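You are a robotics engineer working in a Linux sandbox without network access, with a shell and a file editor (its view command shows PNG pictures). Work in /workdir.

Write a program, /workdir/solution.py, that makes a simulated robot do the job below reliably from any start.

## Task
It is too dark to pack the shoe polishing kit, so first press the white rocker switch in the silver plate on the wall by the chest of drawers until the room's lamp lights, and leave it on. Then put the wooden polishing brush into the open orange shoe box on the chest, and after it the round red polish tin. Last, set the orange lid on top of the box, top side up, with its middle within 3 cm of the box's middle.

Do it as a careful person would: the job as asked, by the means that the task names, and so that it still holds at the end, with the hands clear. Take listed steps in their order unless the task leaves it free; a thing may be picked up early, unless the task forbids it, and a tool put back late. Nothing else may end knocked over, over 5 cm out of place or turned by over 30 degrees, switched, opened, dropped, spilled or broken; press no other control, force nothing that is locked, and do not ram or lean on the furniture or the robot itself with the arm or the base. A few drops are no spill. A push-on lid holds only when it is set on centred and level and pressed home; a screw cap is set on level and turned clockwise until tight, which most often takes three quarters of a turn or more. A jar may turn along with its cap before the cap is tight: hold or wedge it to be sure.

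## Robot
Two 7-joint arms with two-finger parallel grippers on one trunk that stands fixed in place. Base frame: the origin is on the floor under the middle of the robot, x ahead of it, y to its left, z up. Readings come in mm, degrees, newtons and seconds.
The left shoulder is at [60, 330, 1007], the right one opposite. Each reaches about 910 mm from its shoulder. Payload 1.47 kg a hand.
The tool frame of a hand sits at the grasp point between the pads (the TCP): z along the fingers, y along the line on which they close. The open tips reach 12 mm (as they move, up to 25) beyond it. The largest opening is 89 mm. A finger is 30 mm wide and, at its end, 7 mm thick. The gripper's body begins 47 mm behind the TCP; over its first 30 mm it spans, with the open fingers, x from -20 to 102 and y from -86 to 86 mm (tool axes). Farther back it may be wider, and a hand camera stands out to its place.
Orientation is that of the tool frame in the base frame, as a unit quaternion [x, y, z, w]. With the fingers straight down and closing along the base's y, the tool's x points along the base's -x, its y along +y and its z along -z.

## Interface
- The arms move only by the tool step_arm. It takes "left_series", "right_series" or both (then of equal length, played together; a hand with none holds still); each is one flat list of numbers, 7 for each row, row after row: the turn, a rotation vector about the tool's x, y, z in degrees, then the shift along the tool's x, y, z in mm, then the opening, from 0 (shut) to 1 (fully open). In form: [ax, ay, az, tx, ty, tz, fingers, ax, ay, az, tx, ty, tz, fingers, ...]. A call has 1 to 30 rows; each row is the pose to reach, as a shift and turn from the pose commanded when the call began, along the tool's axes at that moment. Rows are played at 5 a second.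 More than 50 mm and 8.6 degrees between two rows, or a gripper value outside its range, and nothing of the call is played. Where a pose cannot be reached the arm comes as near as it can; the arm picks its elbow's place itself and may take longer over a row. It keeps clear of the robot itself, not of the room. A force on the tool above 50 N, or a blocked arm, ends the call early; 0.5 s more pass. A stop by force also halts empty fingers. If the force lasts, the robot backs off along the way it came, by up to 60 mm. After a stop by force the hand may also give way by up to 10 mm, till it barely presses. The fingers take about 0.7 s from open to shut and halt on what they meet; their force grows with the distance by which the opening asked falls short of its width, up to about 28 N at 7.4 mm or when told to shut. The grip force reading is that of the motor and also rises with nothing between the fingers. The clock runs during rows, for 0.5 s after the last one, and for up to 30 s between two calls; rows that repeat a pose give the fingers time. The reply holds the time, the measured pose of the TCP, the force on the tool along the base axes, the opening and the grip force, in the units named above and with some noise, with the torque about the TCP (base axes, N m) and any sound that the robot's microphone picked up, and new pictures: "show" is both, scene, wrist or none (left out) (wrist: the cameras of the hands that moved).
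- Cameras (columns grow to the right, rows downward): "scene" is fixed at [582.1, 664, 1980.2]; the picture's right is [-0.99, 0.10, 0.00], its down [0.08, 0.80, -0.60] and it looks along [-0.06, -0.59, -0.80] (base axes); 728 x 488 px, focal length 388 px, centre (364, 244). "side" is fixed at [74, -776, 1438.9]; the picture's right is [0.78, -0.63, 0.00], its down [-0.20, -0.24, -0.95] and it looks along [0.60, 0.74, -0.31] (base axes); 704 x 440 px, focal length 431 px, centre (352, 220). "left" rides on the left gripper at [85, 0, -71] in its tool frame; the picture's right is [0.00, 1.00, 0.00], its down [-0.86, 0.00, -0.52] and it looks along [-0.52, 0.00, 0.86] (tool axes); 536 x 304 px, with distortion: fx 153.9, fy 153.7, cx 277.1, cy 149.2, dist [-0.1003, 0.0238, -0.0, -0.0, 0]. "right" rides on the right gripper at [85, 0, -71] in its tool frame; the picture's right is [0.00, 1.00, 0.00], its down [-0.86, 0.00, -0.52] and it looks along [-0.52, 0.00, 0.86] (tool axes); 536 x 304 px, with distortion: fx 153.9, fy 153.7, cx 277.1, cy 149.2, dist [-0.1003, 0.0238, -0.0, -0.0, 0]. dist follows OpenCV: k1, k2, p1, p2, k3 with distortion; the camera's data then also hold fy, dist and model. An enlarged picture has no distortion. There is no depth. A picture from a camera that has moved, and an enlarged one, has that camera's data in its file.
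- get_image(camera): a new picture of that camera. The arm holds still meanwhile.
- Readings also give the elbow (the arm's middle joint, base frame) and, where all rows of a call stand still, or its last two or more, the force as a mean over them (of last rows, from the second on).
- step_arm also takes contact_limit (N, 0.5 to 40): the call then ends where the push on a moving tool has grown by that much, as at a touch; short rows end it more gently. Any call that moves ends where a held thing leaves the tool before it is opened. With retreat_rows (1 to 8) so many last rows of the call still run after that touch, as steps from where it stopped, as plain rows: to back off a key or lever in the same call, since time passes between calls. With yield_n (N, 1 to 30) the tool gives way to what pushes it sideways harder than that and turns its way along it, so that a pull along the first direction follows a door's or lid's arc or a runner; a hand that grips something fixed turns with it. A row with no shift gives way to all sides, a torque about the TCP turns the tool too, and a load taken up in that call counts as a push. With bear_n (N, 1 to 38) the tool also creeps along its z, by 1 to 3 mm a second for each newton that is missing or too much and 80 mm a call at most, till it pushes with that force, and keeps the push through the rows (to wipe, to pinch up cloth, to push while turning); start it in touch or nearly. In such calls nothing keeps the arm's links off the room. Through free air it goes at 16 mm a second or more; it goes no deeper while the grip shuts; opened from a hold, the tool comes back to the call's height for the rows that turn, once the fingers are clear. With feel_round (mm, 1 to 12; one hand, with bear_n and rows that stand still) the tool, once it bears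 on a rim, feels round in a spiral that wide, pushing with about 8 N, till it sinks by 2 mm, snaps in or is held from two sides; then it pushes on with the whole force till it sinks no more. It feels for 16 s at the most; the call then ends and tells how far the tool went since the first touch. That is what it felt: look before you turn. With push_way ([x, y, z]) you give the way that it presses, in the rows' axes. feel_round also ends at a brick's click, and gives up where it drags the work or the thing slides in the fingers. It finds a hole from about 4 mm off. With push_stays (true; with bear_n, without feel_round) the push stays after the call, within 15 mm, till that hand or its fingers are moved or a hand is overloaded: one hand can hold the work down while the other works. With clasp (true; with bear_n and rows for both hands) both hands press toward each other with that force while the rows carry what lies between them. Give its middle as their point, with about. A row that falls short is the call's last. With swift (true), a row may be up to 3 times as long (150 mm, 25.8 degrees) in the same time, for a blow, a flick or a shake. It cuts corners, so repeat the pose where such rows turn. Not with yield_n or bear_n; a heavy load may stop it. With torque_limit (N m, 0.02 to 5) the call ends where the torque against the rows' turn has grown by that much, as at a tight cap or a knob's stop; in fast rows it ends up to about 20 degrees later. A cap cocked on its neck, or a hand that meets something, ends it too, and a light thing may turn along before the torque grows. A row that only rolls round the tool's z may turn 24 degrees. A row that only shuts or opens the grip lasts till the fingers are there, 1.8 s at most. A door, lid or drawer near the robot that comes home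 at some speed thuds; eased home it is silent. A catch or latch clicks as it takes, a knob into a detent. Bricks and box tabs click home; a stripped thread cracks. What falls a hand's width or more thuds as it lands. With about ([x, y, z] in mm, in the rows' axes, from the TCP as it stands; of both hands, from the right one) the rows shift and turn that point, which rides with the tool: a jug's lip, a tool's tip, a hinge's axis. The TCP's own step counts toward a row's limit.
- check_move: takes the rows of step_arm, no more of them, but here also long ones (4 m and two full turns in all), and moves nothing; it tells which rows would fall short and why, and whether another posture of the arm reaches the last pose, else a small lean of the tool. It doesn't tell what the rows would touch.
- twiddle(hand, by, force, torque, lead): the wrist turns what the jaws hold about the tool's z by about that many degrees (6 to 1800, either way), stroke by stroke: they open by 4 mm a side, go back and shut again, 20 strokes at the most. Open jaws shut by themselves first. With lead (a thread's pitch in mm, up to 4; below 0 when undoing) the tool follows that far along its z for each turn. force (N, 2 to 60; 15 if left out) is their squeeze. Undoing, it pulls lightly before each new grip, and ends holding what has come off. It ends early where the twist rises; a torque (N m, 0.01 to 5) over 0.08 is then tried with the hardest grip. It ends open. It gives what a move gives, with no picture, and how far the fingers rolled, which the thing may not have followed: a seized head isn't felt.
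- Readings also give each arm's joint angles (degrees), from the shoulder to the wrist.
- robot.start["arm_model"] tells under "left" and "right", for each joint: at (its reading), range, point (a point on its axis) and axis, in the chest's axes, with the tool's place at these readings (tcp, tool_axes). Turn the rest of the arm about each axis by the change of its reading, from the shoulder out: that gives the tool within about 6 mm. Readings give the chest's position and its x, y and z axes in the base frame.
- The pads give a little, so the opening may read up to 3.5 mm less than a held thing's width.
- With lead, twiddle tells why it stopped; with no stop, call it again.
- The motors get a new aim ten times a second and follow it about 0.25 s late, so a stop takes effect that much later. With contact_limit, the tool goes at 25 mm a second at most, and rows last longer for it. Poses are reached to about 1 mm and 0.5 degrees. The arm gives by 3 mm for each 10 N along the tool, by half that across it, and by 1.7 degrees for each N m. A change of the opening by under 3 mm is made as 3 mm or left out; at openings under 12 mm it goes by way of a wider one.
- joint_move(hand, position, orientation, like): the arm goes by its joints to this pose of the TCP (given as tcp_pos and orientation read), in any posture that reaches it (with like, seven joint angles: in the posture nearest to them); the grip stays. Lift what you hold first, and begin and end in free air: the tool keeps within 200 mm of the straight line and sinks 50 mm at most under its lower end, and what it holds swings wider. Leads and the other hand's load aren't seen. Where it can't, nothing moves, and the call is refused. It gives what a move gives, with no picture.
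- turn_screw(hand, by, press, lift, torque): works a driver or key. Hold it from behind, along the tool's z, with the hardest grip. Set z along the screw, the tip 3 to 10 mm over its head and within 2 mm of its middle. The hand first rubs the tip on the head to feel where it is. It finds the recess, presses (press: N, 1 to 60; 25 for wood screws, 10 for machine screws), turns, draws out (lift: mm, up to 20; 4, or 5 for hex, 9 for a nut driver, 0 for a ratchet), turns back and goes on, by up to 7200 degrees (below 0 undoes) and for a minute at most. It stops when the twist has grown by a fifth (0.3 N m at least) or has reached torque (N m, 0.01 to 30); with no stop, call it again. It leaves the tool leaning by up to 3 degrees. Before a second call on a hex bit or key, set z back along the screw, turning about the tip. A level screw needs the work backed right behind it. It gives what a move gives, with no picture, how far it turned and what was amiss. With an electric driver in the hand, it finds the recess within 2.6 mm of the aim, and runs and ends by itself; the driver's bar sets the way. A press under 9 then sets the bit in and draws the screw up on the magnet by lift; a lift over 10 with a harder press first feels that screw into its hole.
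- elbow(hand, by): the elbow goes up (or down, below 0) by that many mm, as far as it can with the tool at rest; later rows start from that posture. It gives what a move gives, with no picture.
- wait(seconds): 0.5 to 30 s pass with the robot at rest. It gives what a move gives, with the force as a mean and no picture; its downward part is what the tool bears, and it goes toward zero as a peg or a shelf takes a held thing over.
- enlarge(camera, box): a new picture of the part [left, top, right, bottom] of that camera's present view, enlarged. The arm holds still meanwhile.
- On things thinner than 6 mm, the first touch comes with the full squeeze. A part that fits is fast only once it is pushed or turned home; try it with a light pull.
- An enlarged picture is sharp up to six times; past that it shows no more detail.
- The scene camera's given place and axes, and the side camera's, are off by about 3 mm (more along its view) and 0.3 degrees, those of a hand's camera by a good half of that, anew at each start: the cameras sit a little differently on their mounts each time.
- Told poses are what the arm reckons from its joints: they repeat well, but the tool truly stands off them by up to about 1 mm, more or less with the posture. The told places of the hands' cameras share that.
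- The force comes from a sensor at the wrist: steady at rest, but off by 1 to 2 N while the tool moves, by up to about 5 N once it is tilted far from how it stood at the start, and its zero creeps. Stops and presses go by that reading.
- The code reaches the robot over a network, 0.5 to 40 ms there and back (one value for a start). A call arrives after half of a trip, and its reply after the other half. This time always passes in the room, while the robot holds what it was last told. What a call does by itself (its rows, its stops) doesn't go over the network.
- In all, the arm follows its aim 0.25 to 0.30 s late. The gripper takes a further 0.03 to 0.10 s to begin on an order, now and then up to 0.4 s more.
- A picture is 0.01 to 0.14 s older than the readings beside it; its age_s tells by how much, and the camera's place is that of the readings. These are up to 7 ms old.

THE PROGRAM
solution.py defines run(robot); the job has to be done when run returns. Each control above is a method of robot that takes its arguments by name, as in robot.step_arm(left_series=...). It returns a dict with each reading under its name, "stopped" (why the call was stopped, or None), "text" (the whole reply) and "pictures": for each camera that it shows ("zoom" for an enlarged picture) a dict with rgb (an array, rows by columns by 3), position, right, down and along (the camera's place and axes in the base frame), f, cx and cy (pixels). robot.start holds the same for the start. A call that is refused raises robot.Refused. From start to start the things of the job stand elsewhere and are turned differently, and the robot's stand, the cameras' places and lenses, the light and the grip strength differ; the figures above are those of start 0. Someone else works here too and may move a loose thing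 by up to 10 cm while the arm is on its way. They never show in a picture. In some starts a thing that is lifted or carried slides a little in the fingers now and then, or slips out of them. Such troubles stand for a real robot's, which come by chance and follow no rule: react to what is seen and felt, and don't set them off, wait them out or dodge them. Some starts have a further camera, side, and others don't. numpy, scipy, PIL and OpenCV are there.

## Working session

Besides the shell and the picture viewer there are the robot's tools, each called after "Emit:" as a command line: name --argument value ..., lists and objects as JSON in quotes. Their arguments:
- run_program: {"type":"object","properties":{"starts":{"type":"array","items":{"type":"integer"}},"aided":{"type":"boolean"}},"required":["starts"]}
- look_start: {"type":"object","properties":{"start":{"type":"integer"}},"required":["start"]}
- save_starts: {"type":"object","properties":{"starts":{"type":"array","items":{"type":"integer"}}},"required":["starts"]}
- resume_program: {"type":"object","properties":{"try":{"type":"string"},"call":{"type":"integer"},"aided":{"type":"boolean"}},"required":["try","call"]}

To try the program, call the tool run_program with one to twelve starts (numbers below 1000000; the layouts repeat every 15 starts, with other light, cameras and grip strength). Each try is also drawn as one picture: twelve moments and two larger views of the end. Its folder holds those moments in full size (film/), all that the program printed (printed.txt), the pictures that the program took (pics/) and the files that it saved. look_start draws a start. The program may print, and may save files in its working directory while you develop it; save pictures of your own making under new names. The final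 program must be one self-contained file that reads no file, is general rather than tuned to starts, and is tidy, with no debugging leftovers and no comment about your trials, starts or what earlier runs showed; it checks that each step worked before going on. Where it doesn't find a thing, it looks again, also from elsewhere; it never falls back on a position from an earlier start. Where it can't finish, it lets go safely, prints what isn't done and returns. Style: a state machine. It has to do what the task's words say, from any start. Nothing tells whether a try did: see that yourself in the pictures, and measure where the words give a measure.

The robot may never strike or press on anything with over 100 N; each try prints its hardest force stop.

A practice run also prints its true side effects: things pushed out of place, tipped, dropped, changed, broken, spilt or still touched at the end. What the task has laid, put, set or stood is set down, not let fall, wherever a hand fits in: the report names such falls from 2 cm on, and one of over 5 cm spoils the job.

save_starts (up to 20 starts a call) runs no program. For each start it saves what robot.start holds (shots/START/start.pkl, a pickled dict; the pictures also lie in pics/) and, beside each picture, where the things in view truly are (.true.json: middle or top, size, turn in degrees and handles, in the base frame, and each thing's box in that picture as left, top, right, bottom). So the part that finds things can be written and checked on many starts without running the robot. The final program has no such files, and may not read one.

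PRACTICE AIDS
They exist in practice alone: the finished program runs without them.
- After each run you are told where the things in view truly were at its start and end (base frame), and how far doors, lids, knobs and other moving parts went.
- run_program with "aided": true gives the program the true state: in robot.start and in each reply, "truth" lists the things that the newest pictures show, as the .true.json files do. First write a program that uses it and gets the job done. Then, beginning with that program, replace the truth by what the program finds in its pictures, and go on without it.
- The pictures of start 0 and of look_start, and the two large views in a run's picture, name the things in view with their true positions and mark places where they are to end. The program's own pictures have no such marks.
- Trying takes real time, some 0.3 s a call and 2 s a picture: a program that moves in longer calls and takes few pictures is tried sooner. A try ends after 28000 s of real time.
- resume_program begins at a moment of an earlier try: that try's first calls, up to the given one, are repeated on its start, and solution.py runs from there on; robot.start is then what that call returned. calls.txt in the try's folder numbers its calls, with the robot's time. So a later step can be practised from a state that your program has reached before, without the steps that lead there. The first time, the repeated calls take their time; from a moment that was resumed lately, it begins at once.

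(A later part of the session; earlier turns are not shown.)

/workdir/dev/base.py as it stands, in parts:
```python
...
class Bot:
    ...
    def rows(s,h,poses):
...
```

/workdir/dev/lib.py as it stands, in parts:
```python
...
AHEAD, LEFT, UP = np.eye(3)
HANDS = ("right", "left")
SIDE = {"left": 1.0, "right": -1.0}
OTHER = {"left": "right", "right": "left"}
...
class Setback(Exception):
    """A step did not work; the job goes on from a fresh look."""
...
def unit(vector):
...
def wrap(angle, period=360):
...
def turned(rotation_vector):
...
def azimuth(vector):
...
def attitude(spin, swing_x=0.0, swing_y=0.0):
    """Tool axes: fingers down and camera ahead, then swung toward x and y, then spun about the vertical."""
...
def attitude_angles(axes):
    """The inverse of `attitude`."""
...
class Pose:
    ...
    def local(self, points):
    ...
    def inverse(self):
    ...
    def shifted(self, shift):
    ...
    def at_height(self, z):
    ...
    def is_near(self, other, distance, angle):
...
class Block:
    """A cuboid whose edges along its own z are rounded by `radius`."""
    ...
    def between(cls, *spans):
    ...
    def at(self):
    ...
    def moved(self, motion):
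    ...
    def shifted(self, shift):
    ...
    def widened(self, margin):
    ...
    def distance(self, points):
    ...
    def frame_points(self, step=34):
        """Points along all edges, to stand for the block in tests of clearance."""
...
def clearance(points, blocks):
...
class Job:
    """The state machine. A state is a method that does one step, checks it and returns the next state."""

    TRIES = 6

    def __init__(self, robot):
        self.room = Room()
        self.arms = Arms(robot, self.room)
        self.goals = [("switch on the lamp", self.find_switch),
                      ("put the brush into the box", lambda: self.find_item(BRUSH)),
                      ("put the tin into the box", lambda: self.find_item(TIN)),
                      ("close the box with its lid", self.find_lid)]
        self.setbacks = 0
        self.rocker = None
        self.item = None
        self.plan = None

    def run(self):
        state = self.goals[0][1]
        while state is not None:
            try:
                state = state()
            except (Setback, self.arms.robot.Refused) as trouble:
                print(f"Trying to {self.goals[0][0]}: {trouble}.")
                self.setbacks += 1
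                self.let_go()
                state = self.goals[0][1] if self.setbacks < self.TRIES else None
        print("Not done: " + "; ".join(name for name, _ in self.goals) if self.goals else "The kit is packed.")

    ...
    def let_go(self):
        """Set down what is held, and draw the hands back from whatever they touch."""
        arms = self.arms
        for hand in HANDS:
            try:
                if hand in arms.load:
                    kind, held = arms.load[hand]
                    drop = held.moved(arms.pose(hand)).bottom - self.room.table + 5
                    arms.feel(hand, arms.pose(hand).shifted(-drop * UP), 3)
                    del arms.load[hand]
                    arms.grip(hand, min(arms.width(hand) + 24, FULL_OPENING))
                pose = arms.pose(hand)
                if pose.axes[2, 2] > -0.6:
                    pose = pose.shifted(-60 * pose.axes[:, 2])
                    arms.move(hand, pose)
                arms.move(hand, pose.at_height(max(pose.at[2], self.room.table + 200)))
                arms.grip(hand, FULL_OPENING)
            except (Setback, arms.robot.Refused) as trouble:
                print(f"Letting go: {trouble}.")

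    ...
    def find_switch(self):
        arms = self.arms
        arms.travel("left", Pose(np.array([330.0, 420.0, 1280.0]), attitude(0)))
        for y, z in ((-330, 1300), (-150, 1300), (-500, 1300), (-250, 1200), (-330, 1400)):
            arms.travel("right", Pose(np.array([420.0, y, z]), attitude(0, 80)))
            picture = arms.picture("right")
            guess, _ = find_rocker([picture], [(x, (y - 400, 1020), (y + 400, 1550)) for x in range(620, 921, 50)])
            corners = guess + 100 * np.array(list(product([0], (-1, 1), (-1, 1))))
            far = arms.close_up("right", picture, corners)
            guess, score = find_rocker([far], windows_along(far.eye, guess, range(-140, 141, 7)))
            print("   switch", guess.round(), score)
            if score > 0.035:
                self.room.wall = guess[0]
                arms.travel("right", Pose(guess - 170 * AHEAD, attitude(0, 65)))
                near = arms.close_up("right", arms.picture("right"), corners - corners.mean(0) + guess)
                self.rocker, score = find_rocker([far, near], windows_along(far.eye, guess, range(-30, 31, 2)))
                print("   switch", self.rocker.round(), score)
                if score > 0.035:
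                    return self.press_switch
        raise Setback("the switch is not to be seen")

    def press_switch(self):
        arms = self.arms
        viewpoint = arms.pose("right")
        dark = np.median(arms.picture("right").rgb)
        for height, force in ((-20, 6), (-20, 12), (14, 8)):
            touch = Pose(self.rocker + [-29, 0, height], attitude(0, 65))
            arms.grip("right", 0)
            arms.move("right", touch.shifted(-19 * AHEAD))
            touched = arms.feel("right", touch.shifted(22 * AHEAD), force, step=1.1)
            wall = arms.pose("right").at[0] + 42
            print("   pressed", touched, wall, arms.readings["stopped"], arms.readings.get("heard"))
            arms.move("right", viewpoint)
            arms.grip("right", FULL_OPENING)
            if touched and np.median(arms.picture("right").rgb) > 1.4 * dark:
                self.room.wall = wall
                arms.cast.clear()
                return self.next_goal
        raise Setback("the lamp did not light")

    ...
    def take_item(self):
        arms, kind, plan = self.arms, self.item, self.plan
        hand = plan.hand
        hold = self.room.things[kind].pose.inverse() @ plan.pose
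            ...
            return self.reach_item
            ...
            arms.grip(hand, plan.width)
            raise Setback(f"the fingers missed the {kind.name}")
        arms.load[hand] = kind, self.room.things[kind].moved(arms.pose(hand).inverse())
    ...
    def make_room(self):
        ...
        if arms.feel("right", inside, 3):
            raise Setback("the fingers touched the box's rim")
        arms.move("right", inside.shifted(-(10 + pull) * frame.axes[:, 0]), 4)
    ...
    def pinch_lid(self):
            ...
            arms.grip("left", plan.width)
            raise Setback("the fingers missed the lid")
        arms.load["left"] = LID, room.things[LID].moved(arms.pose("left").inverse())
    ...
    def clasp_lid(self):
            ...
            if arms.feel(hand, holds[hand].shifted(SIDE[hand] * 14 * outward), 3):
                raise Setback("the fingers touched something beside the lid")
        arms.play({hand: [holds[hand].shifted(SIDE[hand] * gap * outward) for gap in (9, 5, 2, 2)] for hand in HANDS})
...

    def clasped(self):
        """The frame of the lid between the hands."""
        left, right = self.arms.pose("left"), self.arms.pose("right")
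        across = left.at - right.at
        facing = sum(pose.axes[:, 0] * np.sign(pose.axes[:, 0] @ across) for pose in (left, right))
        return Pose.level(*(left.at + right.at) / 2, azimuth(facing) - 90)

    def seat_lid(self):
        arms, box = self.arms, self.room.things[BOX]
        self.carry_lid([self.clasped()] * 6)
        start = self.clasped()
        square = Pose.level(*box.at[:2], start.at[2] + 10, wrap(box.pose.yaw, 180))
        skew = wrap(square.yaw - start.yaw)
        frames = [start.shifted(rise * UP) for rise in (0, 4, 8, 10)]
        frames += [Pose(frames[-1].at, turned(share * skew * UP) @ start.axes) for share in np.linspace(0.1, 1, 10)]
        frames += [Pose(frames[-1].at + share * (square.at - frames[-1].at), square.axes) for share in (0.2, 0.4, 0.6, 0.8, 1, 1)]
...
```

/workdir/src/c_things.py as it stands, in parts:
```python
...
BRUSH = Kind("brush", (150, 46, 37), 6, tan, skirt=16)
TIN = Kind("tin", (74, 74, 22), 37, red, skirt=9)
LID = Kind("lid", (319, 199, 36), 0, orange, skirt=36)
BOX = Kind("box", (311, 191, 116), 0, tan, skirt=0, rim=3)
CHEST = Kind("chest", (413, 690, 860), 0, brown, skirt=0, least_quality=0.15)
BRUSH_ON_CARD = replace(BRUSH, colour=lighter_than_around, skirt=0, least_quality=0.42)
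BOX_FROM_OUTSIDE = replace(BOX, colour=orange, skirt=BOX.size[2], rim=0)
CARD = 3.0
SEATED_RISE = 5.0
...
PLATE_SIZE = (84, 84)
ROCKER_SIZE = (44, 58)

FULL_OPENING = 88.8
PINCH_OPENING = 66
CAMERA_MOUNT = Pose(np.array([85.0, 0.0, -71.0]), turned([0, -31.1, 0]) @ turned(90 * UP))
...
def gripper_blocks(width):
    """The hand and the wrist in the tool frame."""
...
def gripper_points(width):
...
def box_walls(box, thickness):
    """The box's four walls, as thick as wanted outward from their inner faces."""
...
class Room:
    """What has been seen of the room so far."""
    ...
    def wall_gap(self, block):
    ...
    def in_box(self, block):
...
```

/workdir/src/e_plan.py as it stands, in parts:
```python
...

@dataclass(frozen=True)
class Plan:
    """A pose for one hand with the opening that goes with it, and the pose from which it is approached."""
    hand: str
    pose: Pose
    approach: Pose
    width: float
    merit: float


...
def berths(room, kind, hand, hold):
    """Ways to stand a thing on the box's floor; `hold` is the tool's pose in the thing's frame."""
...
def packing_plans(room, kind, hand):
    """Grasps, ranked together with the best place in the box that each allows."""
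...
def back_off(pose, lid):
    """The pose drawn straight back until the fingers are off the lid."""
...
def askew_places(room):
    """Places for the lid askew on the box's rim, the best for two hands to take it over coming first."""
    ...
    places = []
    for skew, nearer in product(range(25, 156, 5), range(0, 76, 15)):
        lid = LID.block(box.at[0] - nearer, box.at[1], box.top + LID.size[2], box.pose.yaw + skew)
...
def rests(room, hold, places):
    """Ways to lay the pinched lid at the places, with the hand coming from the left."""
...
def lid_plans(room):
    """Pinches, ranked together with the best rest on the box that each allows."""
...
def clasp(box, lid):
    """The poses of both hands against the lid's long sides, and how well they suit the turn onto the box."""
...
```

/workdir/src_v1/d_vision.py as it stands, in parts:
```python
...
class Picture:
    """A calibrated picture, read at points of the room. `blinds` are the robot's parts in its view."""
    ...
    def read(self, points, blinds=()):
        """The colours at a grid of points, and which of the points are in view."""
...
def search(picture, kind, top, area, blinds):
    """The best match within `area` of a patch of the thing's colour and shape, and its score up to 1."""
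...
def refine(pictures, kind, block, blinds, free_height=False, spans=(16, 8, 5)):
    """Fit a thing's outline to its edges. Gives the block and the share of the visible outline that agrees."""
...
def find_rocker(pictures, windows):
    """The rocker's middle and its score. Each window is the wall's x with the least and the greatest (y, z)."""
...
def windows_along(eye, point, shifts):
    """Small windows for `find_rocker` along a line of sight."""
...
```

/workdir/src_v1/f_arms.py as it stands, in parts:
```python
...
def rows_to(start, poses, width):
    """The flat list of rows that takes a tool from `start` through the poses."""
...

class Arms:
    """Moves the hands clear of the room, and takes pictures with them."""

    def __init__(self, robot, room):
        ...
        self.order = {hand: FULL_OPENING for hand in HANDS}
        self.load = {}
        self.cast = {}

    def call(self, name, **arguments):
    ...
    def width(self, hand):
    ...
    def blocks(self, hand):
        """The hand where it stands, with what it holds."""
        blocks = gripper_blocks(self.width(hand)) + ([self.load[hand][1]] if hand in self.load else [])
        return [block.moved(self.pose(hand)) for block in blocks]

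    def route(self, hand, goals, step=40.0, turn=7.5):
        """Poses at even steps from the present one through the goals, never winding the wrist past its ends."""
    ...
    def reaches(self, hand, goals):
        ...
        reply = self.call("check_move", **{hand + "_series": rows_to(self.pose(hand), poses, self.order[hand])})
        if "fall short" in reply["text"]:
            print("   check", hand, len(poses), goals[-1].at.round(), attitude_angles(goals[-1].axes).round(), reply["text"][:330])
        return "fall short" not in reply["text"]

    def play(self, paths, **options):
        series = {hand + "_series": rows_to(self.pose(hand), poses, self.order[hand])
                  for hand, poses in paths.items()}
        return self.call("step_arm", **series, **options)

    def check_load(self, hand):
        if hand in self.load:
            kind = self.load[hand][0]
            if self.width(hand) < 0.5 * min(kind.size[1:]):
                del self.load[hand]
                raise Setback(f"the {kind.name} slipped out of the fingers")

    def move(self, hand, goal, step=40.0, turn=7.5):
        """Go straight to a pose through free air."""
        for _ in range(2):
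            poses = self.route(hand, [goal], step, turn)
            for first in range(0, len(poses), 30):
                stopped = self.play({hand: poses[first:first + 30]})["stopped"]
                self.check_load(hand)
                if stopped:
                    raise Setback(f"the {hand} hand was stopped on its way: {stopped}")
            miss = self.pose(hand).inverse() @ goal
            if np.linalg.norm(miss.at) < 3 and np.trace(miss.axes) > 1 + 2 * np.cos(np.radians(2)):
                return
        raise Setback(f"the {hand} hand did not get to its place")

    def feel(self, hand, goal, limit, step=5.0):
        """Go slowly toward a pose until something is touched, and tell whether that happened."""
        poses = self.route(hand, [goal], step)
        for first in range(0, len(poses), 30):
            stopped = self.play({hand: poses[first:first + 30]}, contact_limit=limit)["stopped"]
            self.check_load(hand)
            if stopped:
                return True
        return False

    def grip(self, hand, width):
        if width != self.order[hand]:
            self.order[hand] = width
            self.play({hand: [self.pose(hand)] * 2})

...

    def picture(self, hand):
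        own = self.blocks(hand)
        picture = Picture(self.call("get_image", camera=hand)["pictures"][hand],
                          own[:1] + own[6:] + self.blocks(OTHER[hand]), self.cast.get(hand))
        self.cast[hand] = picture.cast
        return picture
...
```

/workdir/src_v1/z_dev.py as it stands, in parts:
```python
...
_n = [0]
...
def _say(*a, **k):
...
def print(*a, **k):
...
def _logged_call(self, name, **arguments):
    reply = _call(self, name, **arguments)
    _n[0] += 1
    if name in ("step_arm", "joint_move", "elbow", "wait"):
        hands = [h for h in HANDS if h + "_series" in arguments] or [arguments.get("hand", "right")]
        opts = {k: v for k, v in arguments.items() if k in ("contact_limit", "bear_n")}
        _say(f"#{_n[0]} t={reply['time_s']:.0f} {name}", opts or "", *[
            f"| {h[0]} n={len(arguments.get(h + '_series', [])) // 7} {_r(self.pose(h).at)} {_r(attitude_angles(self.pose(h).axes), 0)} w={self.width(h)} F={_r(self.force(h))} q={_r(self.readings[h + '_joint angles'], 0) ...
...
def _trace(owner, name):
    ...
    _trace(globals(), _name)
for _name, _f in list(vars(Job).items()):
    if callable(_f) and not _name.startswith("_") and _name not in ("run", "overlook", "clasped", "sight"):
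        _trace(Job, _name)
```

```bash
cd /workdir && sed -i 's/range(0, 76, 15))/range(0, 61, 15))/' src/e_plan.py && python - <<'EOF'
p='src/f_arms.py'; s=open(p).read()
s=s.replace('''        if "fall short" in reply["text"]:
            print("   check", hand, len(poses), goals[-1].at.round(), attitude_angles(goals[-1].axes).round(), reply["text"][:330])
''','')
s=s.replace('''        self.load = {}
''','''        self.loads = {}
''')
s=s.replace('''        blocks = gripper_blocks(self.width(hand)) + ([self.load[hand][1]] if hand in self.load else [])
        return [block.moved(self.pose(hand)) for block in blocks]
''','''        blocks = gripper_blocks(self.width(hand)) + ([self.loads[hand].block] if hand in self.loads else [])
        return [block.moved(self.pose(hand)) for block in blocks]

    def hold(self, hand, kind):
        """Note that the hand holds the thing as both now stand."""
        self.loads[hand] = Load(kind, self.room.things[kind].moved(self.pose(hand).inverse()))

    def release(self, hand, width):
        load = self.loads.pop(hand)
        self.room.things[load.kind] = load.block.moved(self.pose(hand))
        self.grip(hand, width)
''')
s=s.replace('''class Arms:
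''','''@dataclass(frozen=True)
class Load:
    """A thing in the fingers, with its block in the tool frame."""
    kind: Kind
    block: Block


class Arms:
''')
a=s.index('    def play('); b=s.index('    def picture(')
s=s[:a]+'''    def play(self, paths, **options):
        """Run the hands through their poses; tell what stopped them, if anything did."""
        series = {hand + "_series": rows_to(self.pose(hand), poses, self.order[hand])
                  for hand, poses in paths.items()}
        stopped = self.call("step_arm", **series, **options)["stopped"]
        for hand, load in list(self.loads.items()):
            self.room.things[load.kind] = load.block.moved(self.pose(hand))
            if self.width(hand) < 0.5 * min(load.kind.size[1:]):
                del self.loads[hand]
                raise Setback(f"the {load.kind.name} slipped out of the fingers")
        return stopped

    def follow(self, hand, poses, **options):
        return any(self.play({hand: poses[first:first + 30]}, **options) for first in range(0, len(poses), 30))

    def move(self, hand, goal, step=40.0, turn=7.5):
        """Go straight to a pose through free air."""
        for _ in range(2):
            if self.follow(hand, self.route(hand, [goal], step, turn)):
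                raise Setback(f"the {hand} hand was stopped on its way")
            if self.pose(hand).is_near(goal, 3, 2):
                return
        raise Setback(f"the {hand} hand did not get to its place")

    def feel(self, hand, goal, limit, step=5.0):
        """Go slowly toward a pose until something is touched, and tell whether that happened."""
        return self.follow(hand, self.route(hand, [goal], step), contact_limit=limit)

    def settle(self, hand, goal, limit, step=5.0):
        """Feel on until the hand gets no farther, since a jolt can pass for a touch. Tell if it was held up."""
        for attempt in range(4):
            before = self.pose(hand)
            if not self.feel(hand, goal, limit, step):
                return False
            if attempt and self.pose(hand).is_near(before, 2.5, 5):
                break
        return True

    def grip(self, hand, width):
        if width != self.order[hand]:
            self.order[hand] = width
            self.play({hand: [self.pose(hand)] * 2})

    def withdraw(self, hand):
        """Draw a hand gently out from among the things, to a height where it is free."""
        pose, level = self.pose(hand), self.room.table + 190
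        if pose.at[2] < level:
            if pose.axes[2, 2] > -0.3 and hand not in self.loads:
                self.feel(hand, pose.shifted(-55 * pose.axes[:, 2]), 10)
            self.feel(hand, self.pose(hand).at_height(level), 10)
        elif self.room.wall - pose.at[0] < 130:
            self.feel(hand, pose.shifted(-100 * AHEAD), 10)

    def travel(self, hand, goal):
        """Go to a pose by the shortest of a few ways that is clear of the room and of the other hand."""
        start = self.pose(hand)
        if start.is_near(goal, 3, 2):
            return
        points = gripper_points(round(self.width(hand)))
        if hand in self.loads:
            points = np.vstack([points, self.loads[hand].block.frame_points()])
        obstacles = self.room.obstacles(without=[load.kind for load in self.loads.values()])
        other_hand = self.blocks(OTHER[hand])

        def free(pose):
            placed = pose.place(points)
            apart = min(block.distance(placed).min() for block in other_hand)
            return min(clearance(placed, obstacles), apart - 20)

        needed = min(10.0, free(start) - 1, free(goal) - 1)
        level = max(start.at[2], goal.at[2])
        ways = [[goal]]
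        for rise, back in ((0, 0), (60, 0), (0, 70), (60, 70), (120, 140)):
            x = min(start.at[0], goal.at[0]) - back if back else np.inf
            over = [pose.at_height(level + rise) for pose in (start, goal)]
            drawn = [pose.shifted(min(0, x - pose.at[0]) * AHEAD) for pose in over]
            stops = [start, over[0], *drawn, over[1], goal]
            ways.append([pose for before, pose in zip(stops, stops[1:]) if not pose.is_near(before, 1, 1)])
        for way in ways:
            if all(free(pose) >= needed for pose in self.route(hand, way, 20, 6)) and self.reaches(hand, way):
                for pose in way:
                    self.move(hand, pose, *((30, 6) if hand in self.loads else (45, 8)))
                return
        raise Setback(f"the {hand} hand has no clear way")

'''+s[b:]
s=s.replace('''        own = self.blocks(hand)
        picture = Picture(self.call("get_image", camera=hand)["pictures"][hand],
                          own[:1] + own[6:] + self.blocks(OTHER[hand]), self.cast.get(hand))
''','''        own = gripper_blocks(self.width(hand))
        blinds = [block.moved(self.pose(hand)) for block in own[:1] + own[6:]] + self.blocks(OTHER[hand])
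        picture = Picture(self.call("get_image", camera=hand)["pictures"][hand], blinds, self.cast.get(hand))
''')
s=s.rstrip('\n')+'''


# ---------------------------------------------------------------- looking

def camera_at(eye):
    """The tool's pose that has its camera at `eye`, looking straight down."""
    axes = attitude(0, 31.1)
    return Pose(np.array(eye, float) - axes @ CAMERA_MOUNT.at, axes)


@dataclass(frozen=True)
class Place:
    """Where a thing may be: its looks there, the area for its middle, the height of its top, what may hide it."""
    looks: Kind
    area: Block
    top: float
    blinds: tuple = ()


class Lookout:
    """Finds the things with the hands' cameras and notes them in the room."""

    BESIDE_BOX, OVER_BOX, OVER_LID = -170, 0, 290

    def __init__(self, arms):
        self.arms = arms
        self.room = arms.room

    def post(self, aside, shift=(0, 0)):
        """Take a camera to its post, so far to the left of the box, and tell which hand has it."""
        room = self.room
        hand = "left" if aside > 0 else "right"
        y = aside + (room.things[BOX].at[1] if BOX in room.things else 50)
        goal = camera_at([room.wall - 320 + shift[0], y + shift[1], room.table + 440])
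        if not self.arms.pose(hand).is_near(goal, 15, 2):
            self.arms.travel(hand, goal)
        self.arms.grip(hand, FULL_OPENING)
        return hand

    def places(self, kind):
        room = self.room
        rim = room.table + BOX.size[2]
        along_wall = Block.between((room.wall - 430, room.wall - 80), (-500, 700), (0, 1))
        box, lid = ([room.things[other]] if other in room.things else [] for other in (BOX, LID))
        if kind is BOX:
            return [Place(BOX, along_wall, rim)]
        if kind is LID:
            return [Place(LID, along_wall, room.table + LID.size[2], box)] + [
                Place(LID, along_wall, rim + rise) for rise in np.linspace(SEATED_RISE, LID.size[2], 3)]
        if kind is CHEST:
            return [Place(CHEST, along_wall, room.table, box + lid)]
        floor = box[0].bottom + CARD
        return [Place(kind, room.things[CHEST], room.table + kind.size[2], box + lid),
                Place(kind, lid[0], lid[0].top + kind.size[2], box),
                Place(BRUSH_ON_CARD if kind is BRUSH else kind, box[0].widened(-20), floor + kind.size[2],
                      box_walls(box[0], CARD))]

    def sight(self, hand, kind, places):
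        """The thing as seen from where the hand stands, or None."""
        picture = self.arms.picture(hand)
        matches = [(*search(picture, place.looks, place.top, place.area, place.blinds), place) for place in places]
        for block, score, place in sorted(matches, key=lambda match: -match[1])[:2]:
            if score > max(0.3, place.looks.least_quality):
                outline = block.widened(12).corners if kind is CHEST else block.widened(12).frame_points()
                close_up = self.arms.close_up(hand, picture, outline)
                block, agreement = refine([close_up], place.looks, block, place.blinds, kind in (BOX, LID))
                top = min((other.top for other in places), key=lambda height: abs(height - block.top))
                if score * agreement > place.looks.least_quality and abs(top - block.top) < 20:
                    return kind.block(*block.at[:2], top, block.pose.yaw)
        return None

    def find(self, kind, first_post):
        """Look for a thing from one post after another."""
        posts = sorted((self.BESIDE_BOX, self.OVER_BOX, self.OVER_LID), key=lambda aside: abs(aside - first_post))
        for shift, aside in product(((0, 0), (-70, 60), (60, -60)), posts):
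            block = self.sight(self.post(aside, shift), kind, self.places(kind))
            if block is not None:
                self.room.things[kind] = block
                return block
        raise Setback(f"the {kind.name} is not to be seen")

    def look_again(self, hand, kind, tolerance):
        """Tell whether a thing is still in its place, or None if it isn't seen. Two looks that agree are averaged."""
        before = self.room.things[kind]
        place = min(self.places(kind), key=lambda place: abs(place.top - before.top))
        nearby = Block(Pose(before.at), np.full(3, 260.0))
        now = self.sight(hand, kind, [replace(place, area=nearby, top=before.top)])
        if now is None:
            return None
        shift, turn = now.at - before.at, 0 if kind is TIN else wrap(now.pose.yaw - before.pose.yaw, 180)
        in_place = np.linalg.norm(shift) + abs(np.radians(turn)) * now.size[0] / 2 < tolerance
        share = 0.5 if in_place else 1.0
        self.room.things[kind] = kind.block(*(before.at + share * shift)[:2], now.top, before.pose.yaw + share * turn)
        return in_place

    def has_moved(self, hand, kind, tolerance):
        """Look at a thing just before working on it, and tell whether it has left its place."""
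        in_place = self.look_again(hand, kind, tolerance)
        if in_place is None:
            raise Setback(f"the {kind.name} is no longer to be seen where it was")
        return not in_place

    def measure_covered_box(self):
        """Measure the box under the lid by the foot of its sides, from ahead of its corner. Tell if that worked."""
        room = self.room
        box = room.things[BOX]
        self.arms.travel("right", camera_at([max(box.at[0] - 260, 230), box.at[1] - 260, room.table + 330]))
        picture = self.arms.close_up("right", self.arms.picture("right"), box.widened(40).frame_points())
        fitted, agreement = refine([picture], BOX_FROM_OUTSIDE, box, [room.things[LID].widened(3)],
                                   spans=(30, 16, 8, 5))
        return fitted, agreement


'''
open(p,'w').write(s)
EOF
cat > src/g_job.py <<'EOF'
# ---------------------------------------------------------------- the job

class Job:
    """The state machine. A state is a method that does one step, checks it and returns the next state."""

    MOST_SETBACKS = 7
    MOST_VISITS = 16
    SEATING_SWEEPS = (8, -13, 13)

    def __init__(self, robot):
        self.room = Room()
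        self.arms = Arms(robot, self.room)
        self.lookout = Lookout(self.arms)
        self.goals = [("switch on the lamp", self.find_switch),
                      ("put the brush into the box", self.find_item),
                      ("put the tin into the box", self.find_item),
                      ("set the lid on the box", self.find_lid)]
        self.items = [BRUSH, TIN]
        self.sweeps = list(self.SEATING_SWEEPS)
        self.visits = Counter()
        self.rocker = None
        self.plan = None

    def run(self):
        state = self.find_switch
        while state is not None:
            self.visits[state] += 1
            if self.visits[state] > self.MOST_VISITS or self.visits[self.recover] > self.MOST_SETBACKS:
                self.let_go()
                break
            try:
                state = state()
            except (Setback, self.arms.robot.Refused) as trouble:
                print(f"Trying to {self.goals[0][0]}: {trouble}.")
                state = self.recover
        print("Not done: " + "; ".join(name for name, _ in self.goals) if self.goals else "The kit is packed.")

    def next_goal(self):
        self.goals.pop(0)
        self.visits.clear()
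        return self.goals[0][1] if self.goals else None

    def recover(self):
        for hand in HANDS:
            self.arms.withdraw(hand)
        return self.goals[0][1]

    def let_go(self):
        """Set down what is held, and draw the hands back from whatever they touch."""
        arms = self.arms
        for hand in HANDS:
            try:
                if hand in arms.loads:
                    drop = self.room.things[arms.loads[hand].kind].bottom - self.room.table + 8
                    arms.settle(hand, arms.pose(hand).shifted(-drop * UP), 3)
                    arms.release(hand, min(arms.width(hand) + 24, FULL_OPENING))
                arms.withdraw(hand)
            except (Setback, arms.robot.Refused) as trouble:
                print(f"Letting go: {trouble}.")

    def choose(self, plans):
        """The best of the plans that the arm can carry out from its present posture, or None."""
        return next((plan for plan in plans[:30] if self.arms.reaches(plan.hand, [plan.approach, plan.pose])), None)

    # ------------------------------------------------------------ the lamp

    def find_switch(self):
        arms = self.arms
        arms.travel("left", Pose(np.array([330.0, 420.0, 1280.0]), attitude(0)))
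        arms.grip("right", FULL_OPENING)
        for y, z in ((-330, 1300), (-150, 1300), (-500, 1300), (-250, 1200), (-330, 1400)):
            arms.travel("right", Pose(np.array([420.0, y, z]), attitude(0, 80)))
            picture = arms.picture("right")
            guess, _ = find_rocker([picture], [(x, (y - 400, 1020), (y + 400, 1550)) for x in range(620, 921, 50)])
            corners = 100 * np.array(list(product([0], (-1, 1), (-1, 1))))
            far = arms.close_up("right", picture, guess + corners)
            guess, score = find_rocker([far], windows_along(far.eye, guess, range(-140, 141, 7)))
            if score > LEAST_ROCKER_SCORE:
                self.room.wall = guess[0]
                arms.travel("right", Pose(guess - 170 * AHEAD, attitude(0, 65)))
                near = arms.close_up("right", arms.picture("right"), guess + corners)
                self.rocker, score = find_rocker([far, near], windows_along(far.eye, guess, range(-30, 31, 2)))
                if score > LEAST_ROCKER_SCORE:
                    return self.press_switch
        raise Setback("the switch is not to be seen")

    def press_switch(self):
        """Press one half of the rocker, then harder, then the other half, until the room gets brighter."""
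        arms = self.arms
        viewpoint = arms.pose("right")
        dark = np.median(arms.picture("right").rgb)
        for height, force in ((-20, 6), (-20, 12), (14, 8)):
            touch = Pose(self.rocker + [-29, 0, height], attitude(0, 65))
            arms.grip("right", 0)
            arms.move("right", touch.shifted(-19 * AHEAD))
            touched = arms.feel("right", touch.shifted(22 * AHEAD), force, step=1.1)
            wall = arms.pose("right").at[0] + 42 if touched else self.rocker[0] + 13
            arms.move("right", viewpoint)
            arms.grip("right", FULL_OPENING)
            if np.median(arms.picture("right").rgb) > 1.4 * dark:
                self.room.wall = wall
                arms.cast.clear()
                return self.next_goal
        raise Setback("the lamp did not light")

    # ------------------------------------------------------------ the brush and the tin

    def find_item(self):
        lookout, room, kind = self.lookout, self.room, self.items[0]
        if self.arms.loads:
            return self.stow_item
        lookout.post(lookout.OVER_LID)
        lookout.find(BOX, lookout.OVER_BOX)
        lookout.find(LID, lookout.OVER_LID)
        if CHEST not in room.things:
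            lookout.find(CHEST, lookout.OVER_BOX)
        if room.in_box(lookout.find(kind, lookout.BESIDE_BOX)):
            return self.next_item
        for other in self.items[1:]:
            room.things.pop(other, None)
            block = lookout.sight("right", other, lookout.places(other))
            if block is not None:
                room.things[other] = block
        return self.reach_item

    def reach_item(self):
        arms, lookout, kind = self.arms, self.lookout, self.items[0]
        for hand in HANDS:
            self.plan = self.choose(packing_plans(self.room, kind, hand))
            if self.plan is not None:
                lookout.post(lookout.OVER_LID if hand == "right" else lookout.BESIDE_BOX)
                arms.travel(hand, self.plan.approach)
                arms.grip(hand, self.plan.width)
                return self.take_item
        raise Setback(f"there is no clear way to take the {kind.name}")

    def take_item(self):
        """Go down on the thing, looking again on the way, and lift it above the box's rim."""
        arms, lookout, things = self.arms, self.lookout, self.room.things
        kind, hand = self.items[0], self.plan.hand
        hold = things[kind].pose.inverse() @ self.plan.pose
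        if lookout.has_moved(OTHER[hand], BOX, 12):
            return self.reach_item
        for height in (45, 0):
            if lookout.has_moved(hand, kind, 7):
                arms.withdraw(hand)
                return self.reach_item
            goal = (things[kind].pose @ hold).shifted(height * UP)
            if arms.settle(hand, goal, 4) and arms.pose(hand).at[2] > goal.at[2] + 4:
                raise Setback(f"the fingers touched something on their way to the {kind.name}")
        arms.grip(hand, 0)
        if not -12 < arms.width(hand) - kind.size[1] < 8:
            arms.grip(hand, self.plan.width)
            raise Setback(f"the fingers missed the {kind.name}")
        arms.hold(hand, kind)
        arms.move(hand, arms.pose(hand).at_height(self.plan.approach.at[2]), 25)
        return self.stow_item

    def stow_item(self):
        arms, lookout, kind, hand = self.arms, self.lookout, self.items[0], self.plan.hand
        if lookout.look_again(hand, kind, 4) is not None:
            arms.hold(hand, kind)
        berth = self.choose(berths(self.room, kind, hand, arms.loads[hand].block.pose.inverse()))
        if berth is None:
            raise Setback(f"there is no clear way to put the {kind.name} down")
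        arms.travel(hand, berth.approach)
        if lookout.has_moved(OTHER[hand], BOX, 10):
            return self.stow_item
        touched = arms.settle(hand, berth.pose.shifted(-14 * UP), 3)
        if touched and arms.pose(hand).at[2] > berth.pose.at[2] + 30:
            raise Setback(f"the {kind.name} met something on its way into the box")
        arms.release(hand, berth.width)
        arms.move(hand, berth.approach, 25)
        return self.check_item

    def check_item(self):
        block = self.lookout.find(self.items[0], self.lookout.OVER_BOX)
        return self.next_item if self.room.in_box(block) else self.find_item

    def next_item(self):
        self.items.pop(0)
        return self.next_goal

    # ------------------------------------------------------------ the lid

    def find_lid(self):
        """Look where the lid is, and go on with the step that it needs there."""
        lookout, room = self.lookout, self.room
        if self.arms.loads:
            return self.lay_lid
        lookout.post(lookout.OVER_LID)
        lookout.post(lookout.OVER_BOX)
        rim = room.things[BOX].top
        lid = lookout.find(LID, lookout.OVER_BOX if room.things[LID].top > rim else lookout.OVER_LID)
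        if lid.top < rim:
            lookout.find(BOX, lookout.OVER_BOX)
            lookout.look_again(lookout.post(lookout.OVER_LID), BOX, 12)
            return self.make_room if room.wall_gap(room.things[BOX]) < 20 else self.reach_lid
        if lid.top < rim + SEATED_RISE + 1:
            return self.next_goal
        lookout.look_again(lookout.post(lookout.OVER_LID), LID, 12)
        lookout.measure_covered_box()
        return self.clasp_lid

    def make_room(self):
        """Draw the box off the wall, far enough for the lid's skirt to pass between them."""
        arms, box = self.arms, self.room.things[BOX]
        pull = 26 - self.room.wall_gap(box)
        frame = Pose.level(*box.at[:2], box.top, wrap(box.pose.yaw, 180))
        inside = frame @ Pose(np.array([CARD + 16 + 10 - box.size[0] / 2, 0, -8]), attitude(0))
        arms.travel("right", inside.shifted(50 * UP))
        if arms.settle("right", inside, 3):
            raise Setback("the fingers touched the box's rim")
        arms.move("right", inside.shifted(-(10 + pull) * frame.axes[:, 0]), 4)
        arms.move("right", arms.pose("right").shifted(6 * frame.axes[:, 0]))
        arms.move("right", arms.pose("right").shifted(60 * UP))
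        return self.find_lid

    def reach_lid(self):
        arms, lookout = self.arms, self.lookout
        self.plan = self.choose(lid_plans(self.room))
        if self.plan is None:
            return self.drag_lid
        lookout.post(lookout.OVER_BOX)
        arms.grip("left", self.plan.width)
        arms.travel("left", self.plan.approach.shifted(90 * UP))
        return self.pinch_lid

    def drag_lid(self):
        """Slide the lid along under the fingertips until one end stands out over the chest, clear of the bench."""
        arms, room = self.arms, self.room
        lid = room.things[LID]
        shift = np.array([min(0, room.wall_gap(lid) - 90), room.chest_end + 48 - lid.corners[:, 1].max(), 0])
        if lid.top > room.things[BOX].top or np.linalg.norm(shift) < 8:
            raise Setback("there is no clear way to take the lid")
        touch = Pose(lid.at, attitude(0, 20)).at_height(lid.top + 16)
        arms.travel("left", touch.shifted(25 * UP))
        if not arms.settle("left", touch.shifted(-12 * UP), 3):
            raise Setback("the fingers did not come to the lid")
        arms.follow("left", arms.route("left", [arms.pose("left").shifted(shift)], 5), bear_n=6)
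        arms.withdraw("left")
        return self.find_lid

    def pinch_lid(self):
        """Take the lid by its free end and lift it above the box's rim."""
        arms, lookout, plan = self.arms, self.lookout, self.plan
        for goal in (plan.approach, plan.pose):
            if lookout.has_moved("right", LID, 12):
                arms.withdraw("left")
                return self.find_lid
            if arms.settle("left", goal, 4) and not arms.pose("left").is_near(goal, 4, 3):
                raise Setback("the hand touched something on its way round the lid")
        arms.grip("left", 0)
        if abs(arms.width("left") - LID.size[2]) > 6:
            arms.grip("left", plan.width)
            raise Setback("the fingers missed the lid")
        arms.hold("left", LID)
        arms.move("left", arms.pose("left").at_height(self.room.things[BOX].top + 42), 25)
        lookout.look_again("right", BOX, 10)
        return self.lay_lid

    def lay_lid(self):
        """Lay the lid askew on the rim; one hand alone cannot seat it, as its lower finger is in the way."""
        arms, room = self.arms, self.room
        rest = self.choose(rests(room, arms.loads["left"].block.pose.inverse(), askew_places(room)))
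        if rest is None:
            raise Setback("there is no clear way to lay the lid on the box")
        arms.travel("left", rest.approach)
        if self.lookout.look_again("right", LID, 14) is False:
            arms.hold("left", LID)
            return self.lay_lid
        if not arms.settle("left", rest.pose.shifted(-14 * UP), 2.5, step=3):
            raise Setback("the lid did not come to lie on the rim")
        arms.release("left", rest.width)
        arms.move("left", back_off(arms.pose("left"), room.things[LID]), 20)
        return self.find_lid

    def clasp_lid(self):
        """Bring the flats of the fingers of both hands against the lid's long sides."""
        arms = self.arms
        holds, comfort = clasp(self.room.things[BOX], self.room.things[LID])
        if not np.isfinite(comfort):
            return self.reach_lid
        across = unit(holds["left"].at - holds["right"].at)

        def beside(hand, gap, rise=0):
            return holds[hand].shifted(SIDE[hand] * gap * across + rise * UP)

        for hand in HANDS:
            arms.travel(hand, beside(hand, 28, 25))
        for hand in HANDS:
            if arms.settle(hand, beside(hand, 12), 3) and not arms.pose(hand).is_near(beside(hand, 12), 3, 3):
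                raise Setback("the fingers touched something beside the lid")
        arms.play({hand: [beside(hand, gap) for gap in (8, 5, 2, 2)] for hand in HANDS})
        return self.seat_lid

    def seat_lid(self):
        """Turn the lid square to the box, hook one corner over the rim, draw it tight, level it and let it down."""
        arms = self.arms
        sweep = self.sweeps.pop(0)
        try:
            arms.carry([arms.clasped()] * 5)
            if abs(np.linalg.norm(arms.pose("left").at - arms.pose("right").at) - LID.size[1] - 30) > 8:
                raise Setback("the hands did not get hold of the lid")
            for frames in seating(self.room.things[BOX], arms.clasped(), sweep):
                if arms.carry(frames):
                    raise Setback("the lid was held up on its way")
        finally:
            frame = arms.clasped()
            sinks = np.arange(2, frame.at[2] - self.room.things[BOX].top + 22, 2)
            arms.carry([frame.shifted(-sink * UP) for sink in sinks], contact_limit=4)
            arms.play({hand: [arms.pose(hand).shifted(SIDE[hand] * gap * frame.axes[:, 1] + rise * UP)
                              for gap, rise in ((6, 0), (14, 0), (24, 20), (34, 45))] for hand in HANDS})
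        self.room.things[LID] = LID.block(*frame.at[:2], self.room.things[BOX].top + SEATED_RISE, frame.yaw)
        return self.find_lid


def run(robot):
    Job(robot).run()
EOF
python - <<'EOF'
p='/workdir/src/f_arms.py'; s=open(p).read()
s=s.replace('''    def picture(self, hand):''','''    def clasped(self):
        """The frame of the lid between the two hands."""
        left, right = self.pose("left"), self.pose("right")
        across = left.at - right.at
        facing = sum(pose.axes[:, 0] * np.sign(pose.axes[:, 0] @ across) for pose in (left, right))
        return Pose.level(*(left.at + right.at) / 2, azimuth(facing) - 90)

    def carry(self, frames, **options):
        """Take the lid through the frames, with both hands pressing on it."""
        start = self.clasped()
        paths = {hand: [Pose(self.pose(hand).at + frame.at - start.at, frame.axes @ start.axes.T @ self.pose(hand).axes)
                        for frame in frames] for hand in HANDS}
        return self.play(paths, clasp=True, bear_n=6, about=self.pose("right").local(start.at).tolist(), **options)

    def picture(self, hand):''')
open(p,'w').write(s)
p='/workdir/src/e_plan.py'; s=open(p).read()
s=s.rstrip('\n')+'''


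def seating(box, start, sweep):
    """The lid's frames from `start` to square over the box, and from there down over its rim.

    The lid fits too closely to be set straight down. So one corner dips in `sweep` outside the box's corner, and
    is drawn back as far inside, which lines the box up with the lid. The sign of `sweep` picks the corner.
    """
    square = Pose.level(*box.at[:2], start.at[2] + 10, wrap(box.pose.yaw, 180))
    raised, skew = start.shifted(10 * UP), wrap(square.yaw - start.yaw)
    over = [start.shifted(rise * UP) for rise in (4, 8, 10)]
    over += [Pose(raised.at, turned(share * skew * UP) @ start.axes) for share in np.linspace(0.1, 1, 10)]
    over += [Pose(raised.at + share * (square.at - raised.at), square.axes) for share in np.linspace(1 / 8, 1, 8)]

    side = np.sign(sweep)
    corner = Pose(np.array([side * box.size[0] / 2, side * box.size[1] / 2, -LID.size[2] / 2]))
    #        row  outward  roll  pitch  sink
    stages = [(0, 0.0, 0.0, 0.0, 0),
              (2, 1.0, 3.0, 2.0, 4),
              (5, 1.0, 3.0, 2.0, 16),
              (6, 1.0, 3.0, 2.0, 16),
              (12, -0.75, 3.0, 2.0, 16),
              (13, -0.75, 3.0, 2.0, 16),
              (18, -0.88, 3.0, 0.0, 17),
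              (23, -1.0, 0.0, 0.0, 18),
              (25, -1.0, 0.0, 0.0, 24),
              (26, -1.0, 0.0, 0.0, 24)]
    rows, *courses = np.transpose(stages)
    down = []
    for row in range(1, int(rows[-1]) + 1):
        outward, roll, pitch, sink = (np.interp(row, rows, course) for course in courses)
        dip = Pose(np.array([outward * sweep, outward * sweep, -sink]), turned([-side * roll, side * pitch, 0]))
        down.append(square @ corner @ dip @ corner.inverse())
    return over + [square], down


'''
open(p,'w').write(s)
p='/workdir/src/d_vision.py'; s=open(p).read()
open(p,'w').write(s)
p='/workdir/src/c_things.py'; s=open(p).read()
s=s.replace("ROCKER_SIZE = (44, 58)\n","ROCKER_SIZE = (44, 58)\nLEAST_ROCKER_SCORE = 0.035\n")
open(p,'w').write(s)
p='/workdir/src/z_dev.py'; s=open(p).read()
s=s[:s.index('for _name, _f in list(vars(Job)')]+'''for _name, _f in list(vars(Job).items()):
    if callable(_f) and not _name.startswith("_") and _name not in ("run",):
        _trace(Job, _name)
for _name in ("find", "look_again", "measure_covered_box"):
    _trace(Lookout, _name)
'''
s=s.replace('''    _n[0] += 1
''','''    _n[0] += 1
    if name == "get_image":
        _say("   median", np.median(reply["pictures"][arguments["camera"]]["rgb"]), "truth:", *[
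            f"{t['name'].split()[-1]} {t.get('centre')} {t.get('yaw')};" for t in reply.get("truth", []) if "switch" not in t["name"]], end=" ")
''')
open(p,'w').write(s)
EOF
cd /workdir; ./build.sh dev; python dev/tp.py | grep -E "==|lid" | paste - - | head -4; python - <<'EOF'
import json,glob
print(json.load(open(glob.glob('/workdir/shots/0/pics/*left.true.json')[0])))
EOF
```

```text
== 0	lid gap 22 [-158.  -75.    2.] dir 50 -> skew 35 [-60.  -0.  76.] clasp -1.7 -55 merit 27.1 6.2 1.1s
== 1	lid gap 59 [-158.  -75.    2.] dir 50 -> skew 25 [ 0. -0. 76.] clasp -1.1 -52 merit 31.0 10.3 1.2s
== 2	lid gap 12 [-158.  -60.    2.] dir 50 -> skew 35 [-60.  -0.  76.] clasp -3.4 -55 merit 25.3 4.4 1.0s
== 3	lid gap 7 [-158.  -60.    2.] dir 50 -> skew 35 [-60.  -0.  76.] clasp -3.4 -56 merit 25.3 4.4 1.2s
{'time_s': 0.0, 'things': [{'name': 'light switch rocker', 'centre': [786.0, -330.0, 1243.0], 'handles': [[782.0, -330.0, 1223.0]], 'moves': 'turns', 'axis': [0.0, -1.0, 0.0], 'pivot': [787.0, -330.0, 1243.0], 'now': -7.0, 'shut_open': [-7.0, 7.0]}, {'name': 'black polishing brush', 'centre': [427.0, -156.0, 878.0], 'size': [150.0, 46.0, 37.0], 'yaw': 146.0, 'tilt': 0, 'foot_top_z': [860.0, 897.0], 'box': [193, 104, 220, 142]}, {'name': 'shoe box', 'centre': [622.0, 30.0, 918.0], 'size': [311.0, 191.0, 116.0], 'yaw': 180.0, 'tilt': 0, 'foot_top_z': [860.0, 976.0], 'box': [224, 131, 282, 207]}, {'name': 'sealed shoe polish tin', 'centre': [664.0, -157.0, 871.0], 'size': [74.0, 74.0, 22.0], 'yaw': 142.0, 'tilt': 0, 'foot_top_z': [860.0, 882.0], 'box': [211, 163, 227, 178]}, {'name': 'box lid', 'centre': [622.0, 320.0, 878.0], 'size': [319.0, 199.0, 36.0], 'yaw': 90.0, 'tilt': 0, 'foot_top_z': [860.0, 896.0], 'box': [286, 143, 366, 184]}]}
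```

Emit:
run_program --starts '[0,1,2,3,9,10]' --aided true

```text
start 0: the program ran to its end; ended at 173 s after 189 calls; force stops 0; side effects: shoe box was pushed out of place; picture: runs/021_start0/film.png
truly, at the start (base frame, mm): light switch rocker middle [786.0, -330.0, 1243.0], turned to -7.0 degrees (shut -7.0, open 7.0); black polishing brush middle [427.0, -156.0, 878.0], turned 146.0 degrees; shoe box middle [622.0, 30.0, 918.0], turned 180.0 degrees; sealed shoe polish tin middle [664.0, -157.0, 871.0], turned 142.0 degrees; box lid middle [622.0, 320.0, 878.0], turned 90.0 degrees
truly, at the end (base frame, mm): light switch rocker middle [786.0, -330.0, 1243.0], turned to 7.0 degrees (shut -7.0, open 7.0); black polishing brush middle [456.0, -226.0, 882.0], turned -134.0 degrees; shoe box middle [520.0, -211.0, 918.0], turned -175.0 degrees; sealed shoe polish tin middle [589.0, -167.0, 875.0], turned -170.0 degrees; box lid middle [551.0, 159.0, 878.0], turned 61.0 degrees
truly, parts that move: light switch rocker turns from -7 (shut) to 7 (open) degrees: -7 at the start, -7 to 7 on the way, 7 at the end; top chest drawer slides from 0 (shut) to 313 (open) mm: 0 at the start, 0 to 0 on the way, 0 at the end; second chest drawer slides from 0 (shut) to 313 (open) mm: 0 at the start, 0 to 0 on the way, 0 at the end
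Trying to set the lid on the box: the left hand has no clear way.
Trying to set the lid on the box: the left hand has no clear way.
Trying to set the lid on the box: the left hand has no clear way.
Trying to set the lid on the box: the left hand has no clear way.
Trying to set the lid on the box: the left hand has no clear way.
Trying to set the lid on the box: the left hand has no clear way.
Trying to set the lid on the box: the left hand has no clear way.
Trying to set the lid on the box: the left hand has no clear way.
Not done: set the lid on the box

start 1: the program ran to its end; ended at 207 s after 164 calls; force stops 0; side effects: none; picture: runs/021_start1/film.png
truly, at the start (base frame, mm): light switch rocker middle [686.0, -330.0, 1243.0], turned to -7.0 degrees (shut -7.0, open 7.0); black polishing brush middle [437.0, -212.0, 878.0], turned 161.0 degrees; shoe box middle [467.0, 16.0, 918.0], turned -167.0 degrees; sealed shoe polish tin middle [646.0, -210.0, 871.0], turned -145.0 degrees; box lid middle [512.0, 320.0, 878.0], turned 90.0 degrees
truly, at the end (base frame, mm): light switch rocker middle [686.0, -330.0, 1243.0], turned to 7.0 degrees (shut -7.0, open 7.0); black polishing brush middle [402.0, -16.0, 882.0], turned -137.0 degrees; shoe box middle [463.0, 7.0, 918.0], turned -167.0 degrees; sealed shoe polish tin middle [508.0, 46.0, 875.0], turned -101.0 degrees; box lid middle [462.0, 7.0, 963.0], turned 13.0 degrees
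truly, parts that move: light switch rocker turns from -7 (shut) to 7 (open) degrees: -7 at the start, -7 to 7 on the way, 7 at the end; top chest drawer slides from 0 (shut) to 313 (open) mm: 0 at the start, 0 to 0 on the way, 0 at the end; second chest drawer slides from 0 (shut) to 313 (open) mm: 0 at the start, 0 to 0 on the way, 0 at the end
The kit is packed.

start 2: the program ran to its end; ended at 225 s after 177 calls; force stops 0; side effects: none; picture: runs/021_start2/film.png
truly, at the start (base frame, mm): light switch rocker middle [786.0, -280.0, 1243.0], turned to -7.0 degrees (shut -7.0, open 7.0); black polishing brush middle [594.0, -119.0, 878.0], turned -82.0 degrees; shoe box middle [631.0, 80.0, 918.0], turned 180.0 degrees; sealed shoe polish tin middle [739.0, -97.0, 871.0], turned -129.0 degrees; box lid middle [631.0, 370.0, 878.0], turned 90.0 degrees
truly, at the end (base frame, mm): light switch rocker middle [786.0, -280.0, 1243.0], turned to 7.0 degrees (shut -7.0, open 7.0); black polishing brush middle [549.0, 72.0, 882.0], turned 40.0 degrees; shoe box middle [612.0, 72.0, 918.0], turned -180.0 degrees; sealed shoe polish tin middle [683.0, 89.0, 875.0], turned -138.0 degrees; box lid middle [613.0, 72.0, 963.0], turned 0.0 degrees
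truly, parts that move: light switch rocker turns from -7 (shut) to 7 (open) degrees: -7 at the start, -7 to 7 on the way, 7 at the end; top chest drawer slides from 0 (shut) to 313 (open) mm: 0 at the start, 0 to 0 on the way, 0 at the end; second chest drawer slides from 0 (shut) to 313 (open) mm: 0 at the start, 0 to 0 on the way, 0 at the end
The kit is packed.

start 3: the program ran to its end; ended at 243 s after 189 calls; force stops 0; side effects: none; picture: runs/021_start3/film.png
truly, at the start (base frame, mm): light switch rocker middle [786.0, -280.0, 1243.0], turned to -7.0 degrees (shut -7.0, open 7.0); black polishing brush middle [426.0, 100.0, 878.0], turned 78.0 degrees; shoe box middle [635.0, 86.0, 918.0], turned 179.0 degrees; sealed shoe polish tin middle [714.0, -119.0, 871.0], turned 26.0 degrees; box lid middle [598.0, 370.0, 878.0], turned 90.0 degrees
truly, at the end (base frame, mm): light switch rocker middle [786.0, -280.0, 1243.0], turned to 7.0 degrees (shut -7.0, open 7.0); black polishing brush middle [687.0, 28.0, 882.0], turned 49.0 degrees; shoe box middle [614.0, 20.0, 918.0], turned 179.0 degrees; sealed shoe polish tin middle [560.0, 58.0, 875.0], turned 65.0 degrees; box lid middle [614.0, 20.0, 963.0], turned -1.0 degrees
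truly, parts that move: light switch rocker turns from -7 (shut) to 7 (open) degrees: -7 at the start, -7 to 7 on the way, 7 at the end; top chest drawer slides from 0 (shut) to 313 (open) mm: 0 at the start, 0 to 0 on the way, 0 at the end; second chest drawer slides from 0 (shut) to 313 (open) mm: 0 at the start, 0 to 0 on the way, 0 at the end
Trying to put the brush into the box: the fingers touched something on their way to the brush.
The kit is packed.

start 9: the program ran to its end; ended at 200 s after 207 calls; force stops 0; side effects: none; picture: runs/021_start9/film.png
truly, at the start (base frame, mm): light switch rocker middle [786.0, -280.0, 1243.0], turned to -7.0 degrees (shut -7.0, open 7.0); black polishing brush middle [593.0, -120.0, 878.0], turned -167.0 degrees; shoe box middle [610.0, 80.0, 918.0], turned -180.0 degrees; sealed shoe polish tin middle [739.0, -86.0, 871.0], turned 10.0 degrees; box lid middle [610.0, 370.0, 878.0], turned 90.0 degrees
truly, at the end (base frame, mm): light switch rocker middle [786.0, -280.0, 1243.0], turned to 7.0 degrees (shut -7.0, open 7.0); black polishing brush middle [546.0, 83.0, 882.0], turned -140.0 degrees; shoe box middle [610.0, 80.0, 918.0], turned -180.0 degrees; sealed shoe polish tin middle [716.0, 102.0, 875.0], turned -1.0 degrees; box lid middle [617.0, 91.0, 992.0], turned -1.0 degrees; top chest drawer middle [514.0, 150.0, 733.0], slid to 0.0 (shut 0.0, open 313.0)
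truly, parts that move: light switch rocker turns from -7 (shut) to 7 (open) degrees: -7 at the start, -7 to 7 on the way, 7 at the end; top chest drawer slides from 0 (shut) to 313 (open) mm: 0 at the start, 0 to 0 on the way, 0 at the end; second chest drawer slides from 0 (shut) to 313 (open) mm: 0 at the start, 0 to 0 on the way, 0 at the end
Trying to set the lid on the box: the right hand has no clear way.
Trying to set the lid on the box: the right hand has no clear way.
Trying to set the lid on the box: the right hand has no clear way.
Trying to set the lid on the box: the right hand has no clear way.
Trying to set the lid on the box: the right hand has no clear way.
Trying to set the lid on the box: the right hand has no clear way.
Trying to set the lid on the box: the right hand has no clear way.
Trying to set the lid on the box: the right hand has no clear way.
Not done: set the lid on the box

start 10: the program ran to its end; ended at 263 s after 334 calls; force stops 0; side effects: none; picture: runs/021_start10/film.png
truly, at the start (base frame, mm): light switch rocker middle [736.0, -230.0, 1243.0], turned to -7.0 degrees (shut -7.0, open 7.0); black polishing brush middle [455.0, -69.0, 878.0], turned -138.0 degrees; shoe box middle [586.0, 130.0, 918.0], turned 180.0 degrees; sealed shoe polish tin middle [689.0, -113.0, 871.0], turned -172.0 degrees; box lid middle [586.0, 420.0, 878.0], turned 90.0 degrees
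truly, at the end (base frame, mm): light switch rocker middle [736.0, -230.0, 1243.0], turned to 7.0 degrees (shut -7.0, open 7.0); black polishing brush middle [495.0, 125.0, 882.0], turned -140.0 degrees; shoe box middle [559.0, 123.0, 918.0], turned -180.0 degrees; sealed shoe polish tin middle [657.0, 152.0, 875.0], turned -166.0 degrees; box lid middle [559.0, 123.0, 963.0], turned 0.0 degrees
truly, parts that move: light switch rocker turns from -7 (shut) to 7 (open) degrees: -7 at the start, -7 to 7 on the way, 7 at the end; top chest drawer slides from 0 (shut) to 313 (open) mm: 0 at the start, 0 to 0 on the way, 0 at the end; second chest drawer slides from 0 (shut) to 313 (open) mm: 0 at the start, 0 to 0 on the way, 0 at the end
Trying to put the tin into the box: the fingers missed the tin.
Trying to put the tin into the box: there is no clear way to put the tin down.
Trying to put the tin into the box: there is no clear way to put the tin down.
Trying to put the tin into the box: there is no clear way to put the tin down.
Trying to put the tin into the box: there is no clear way to put the tin down.
The kit is packed.
```

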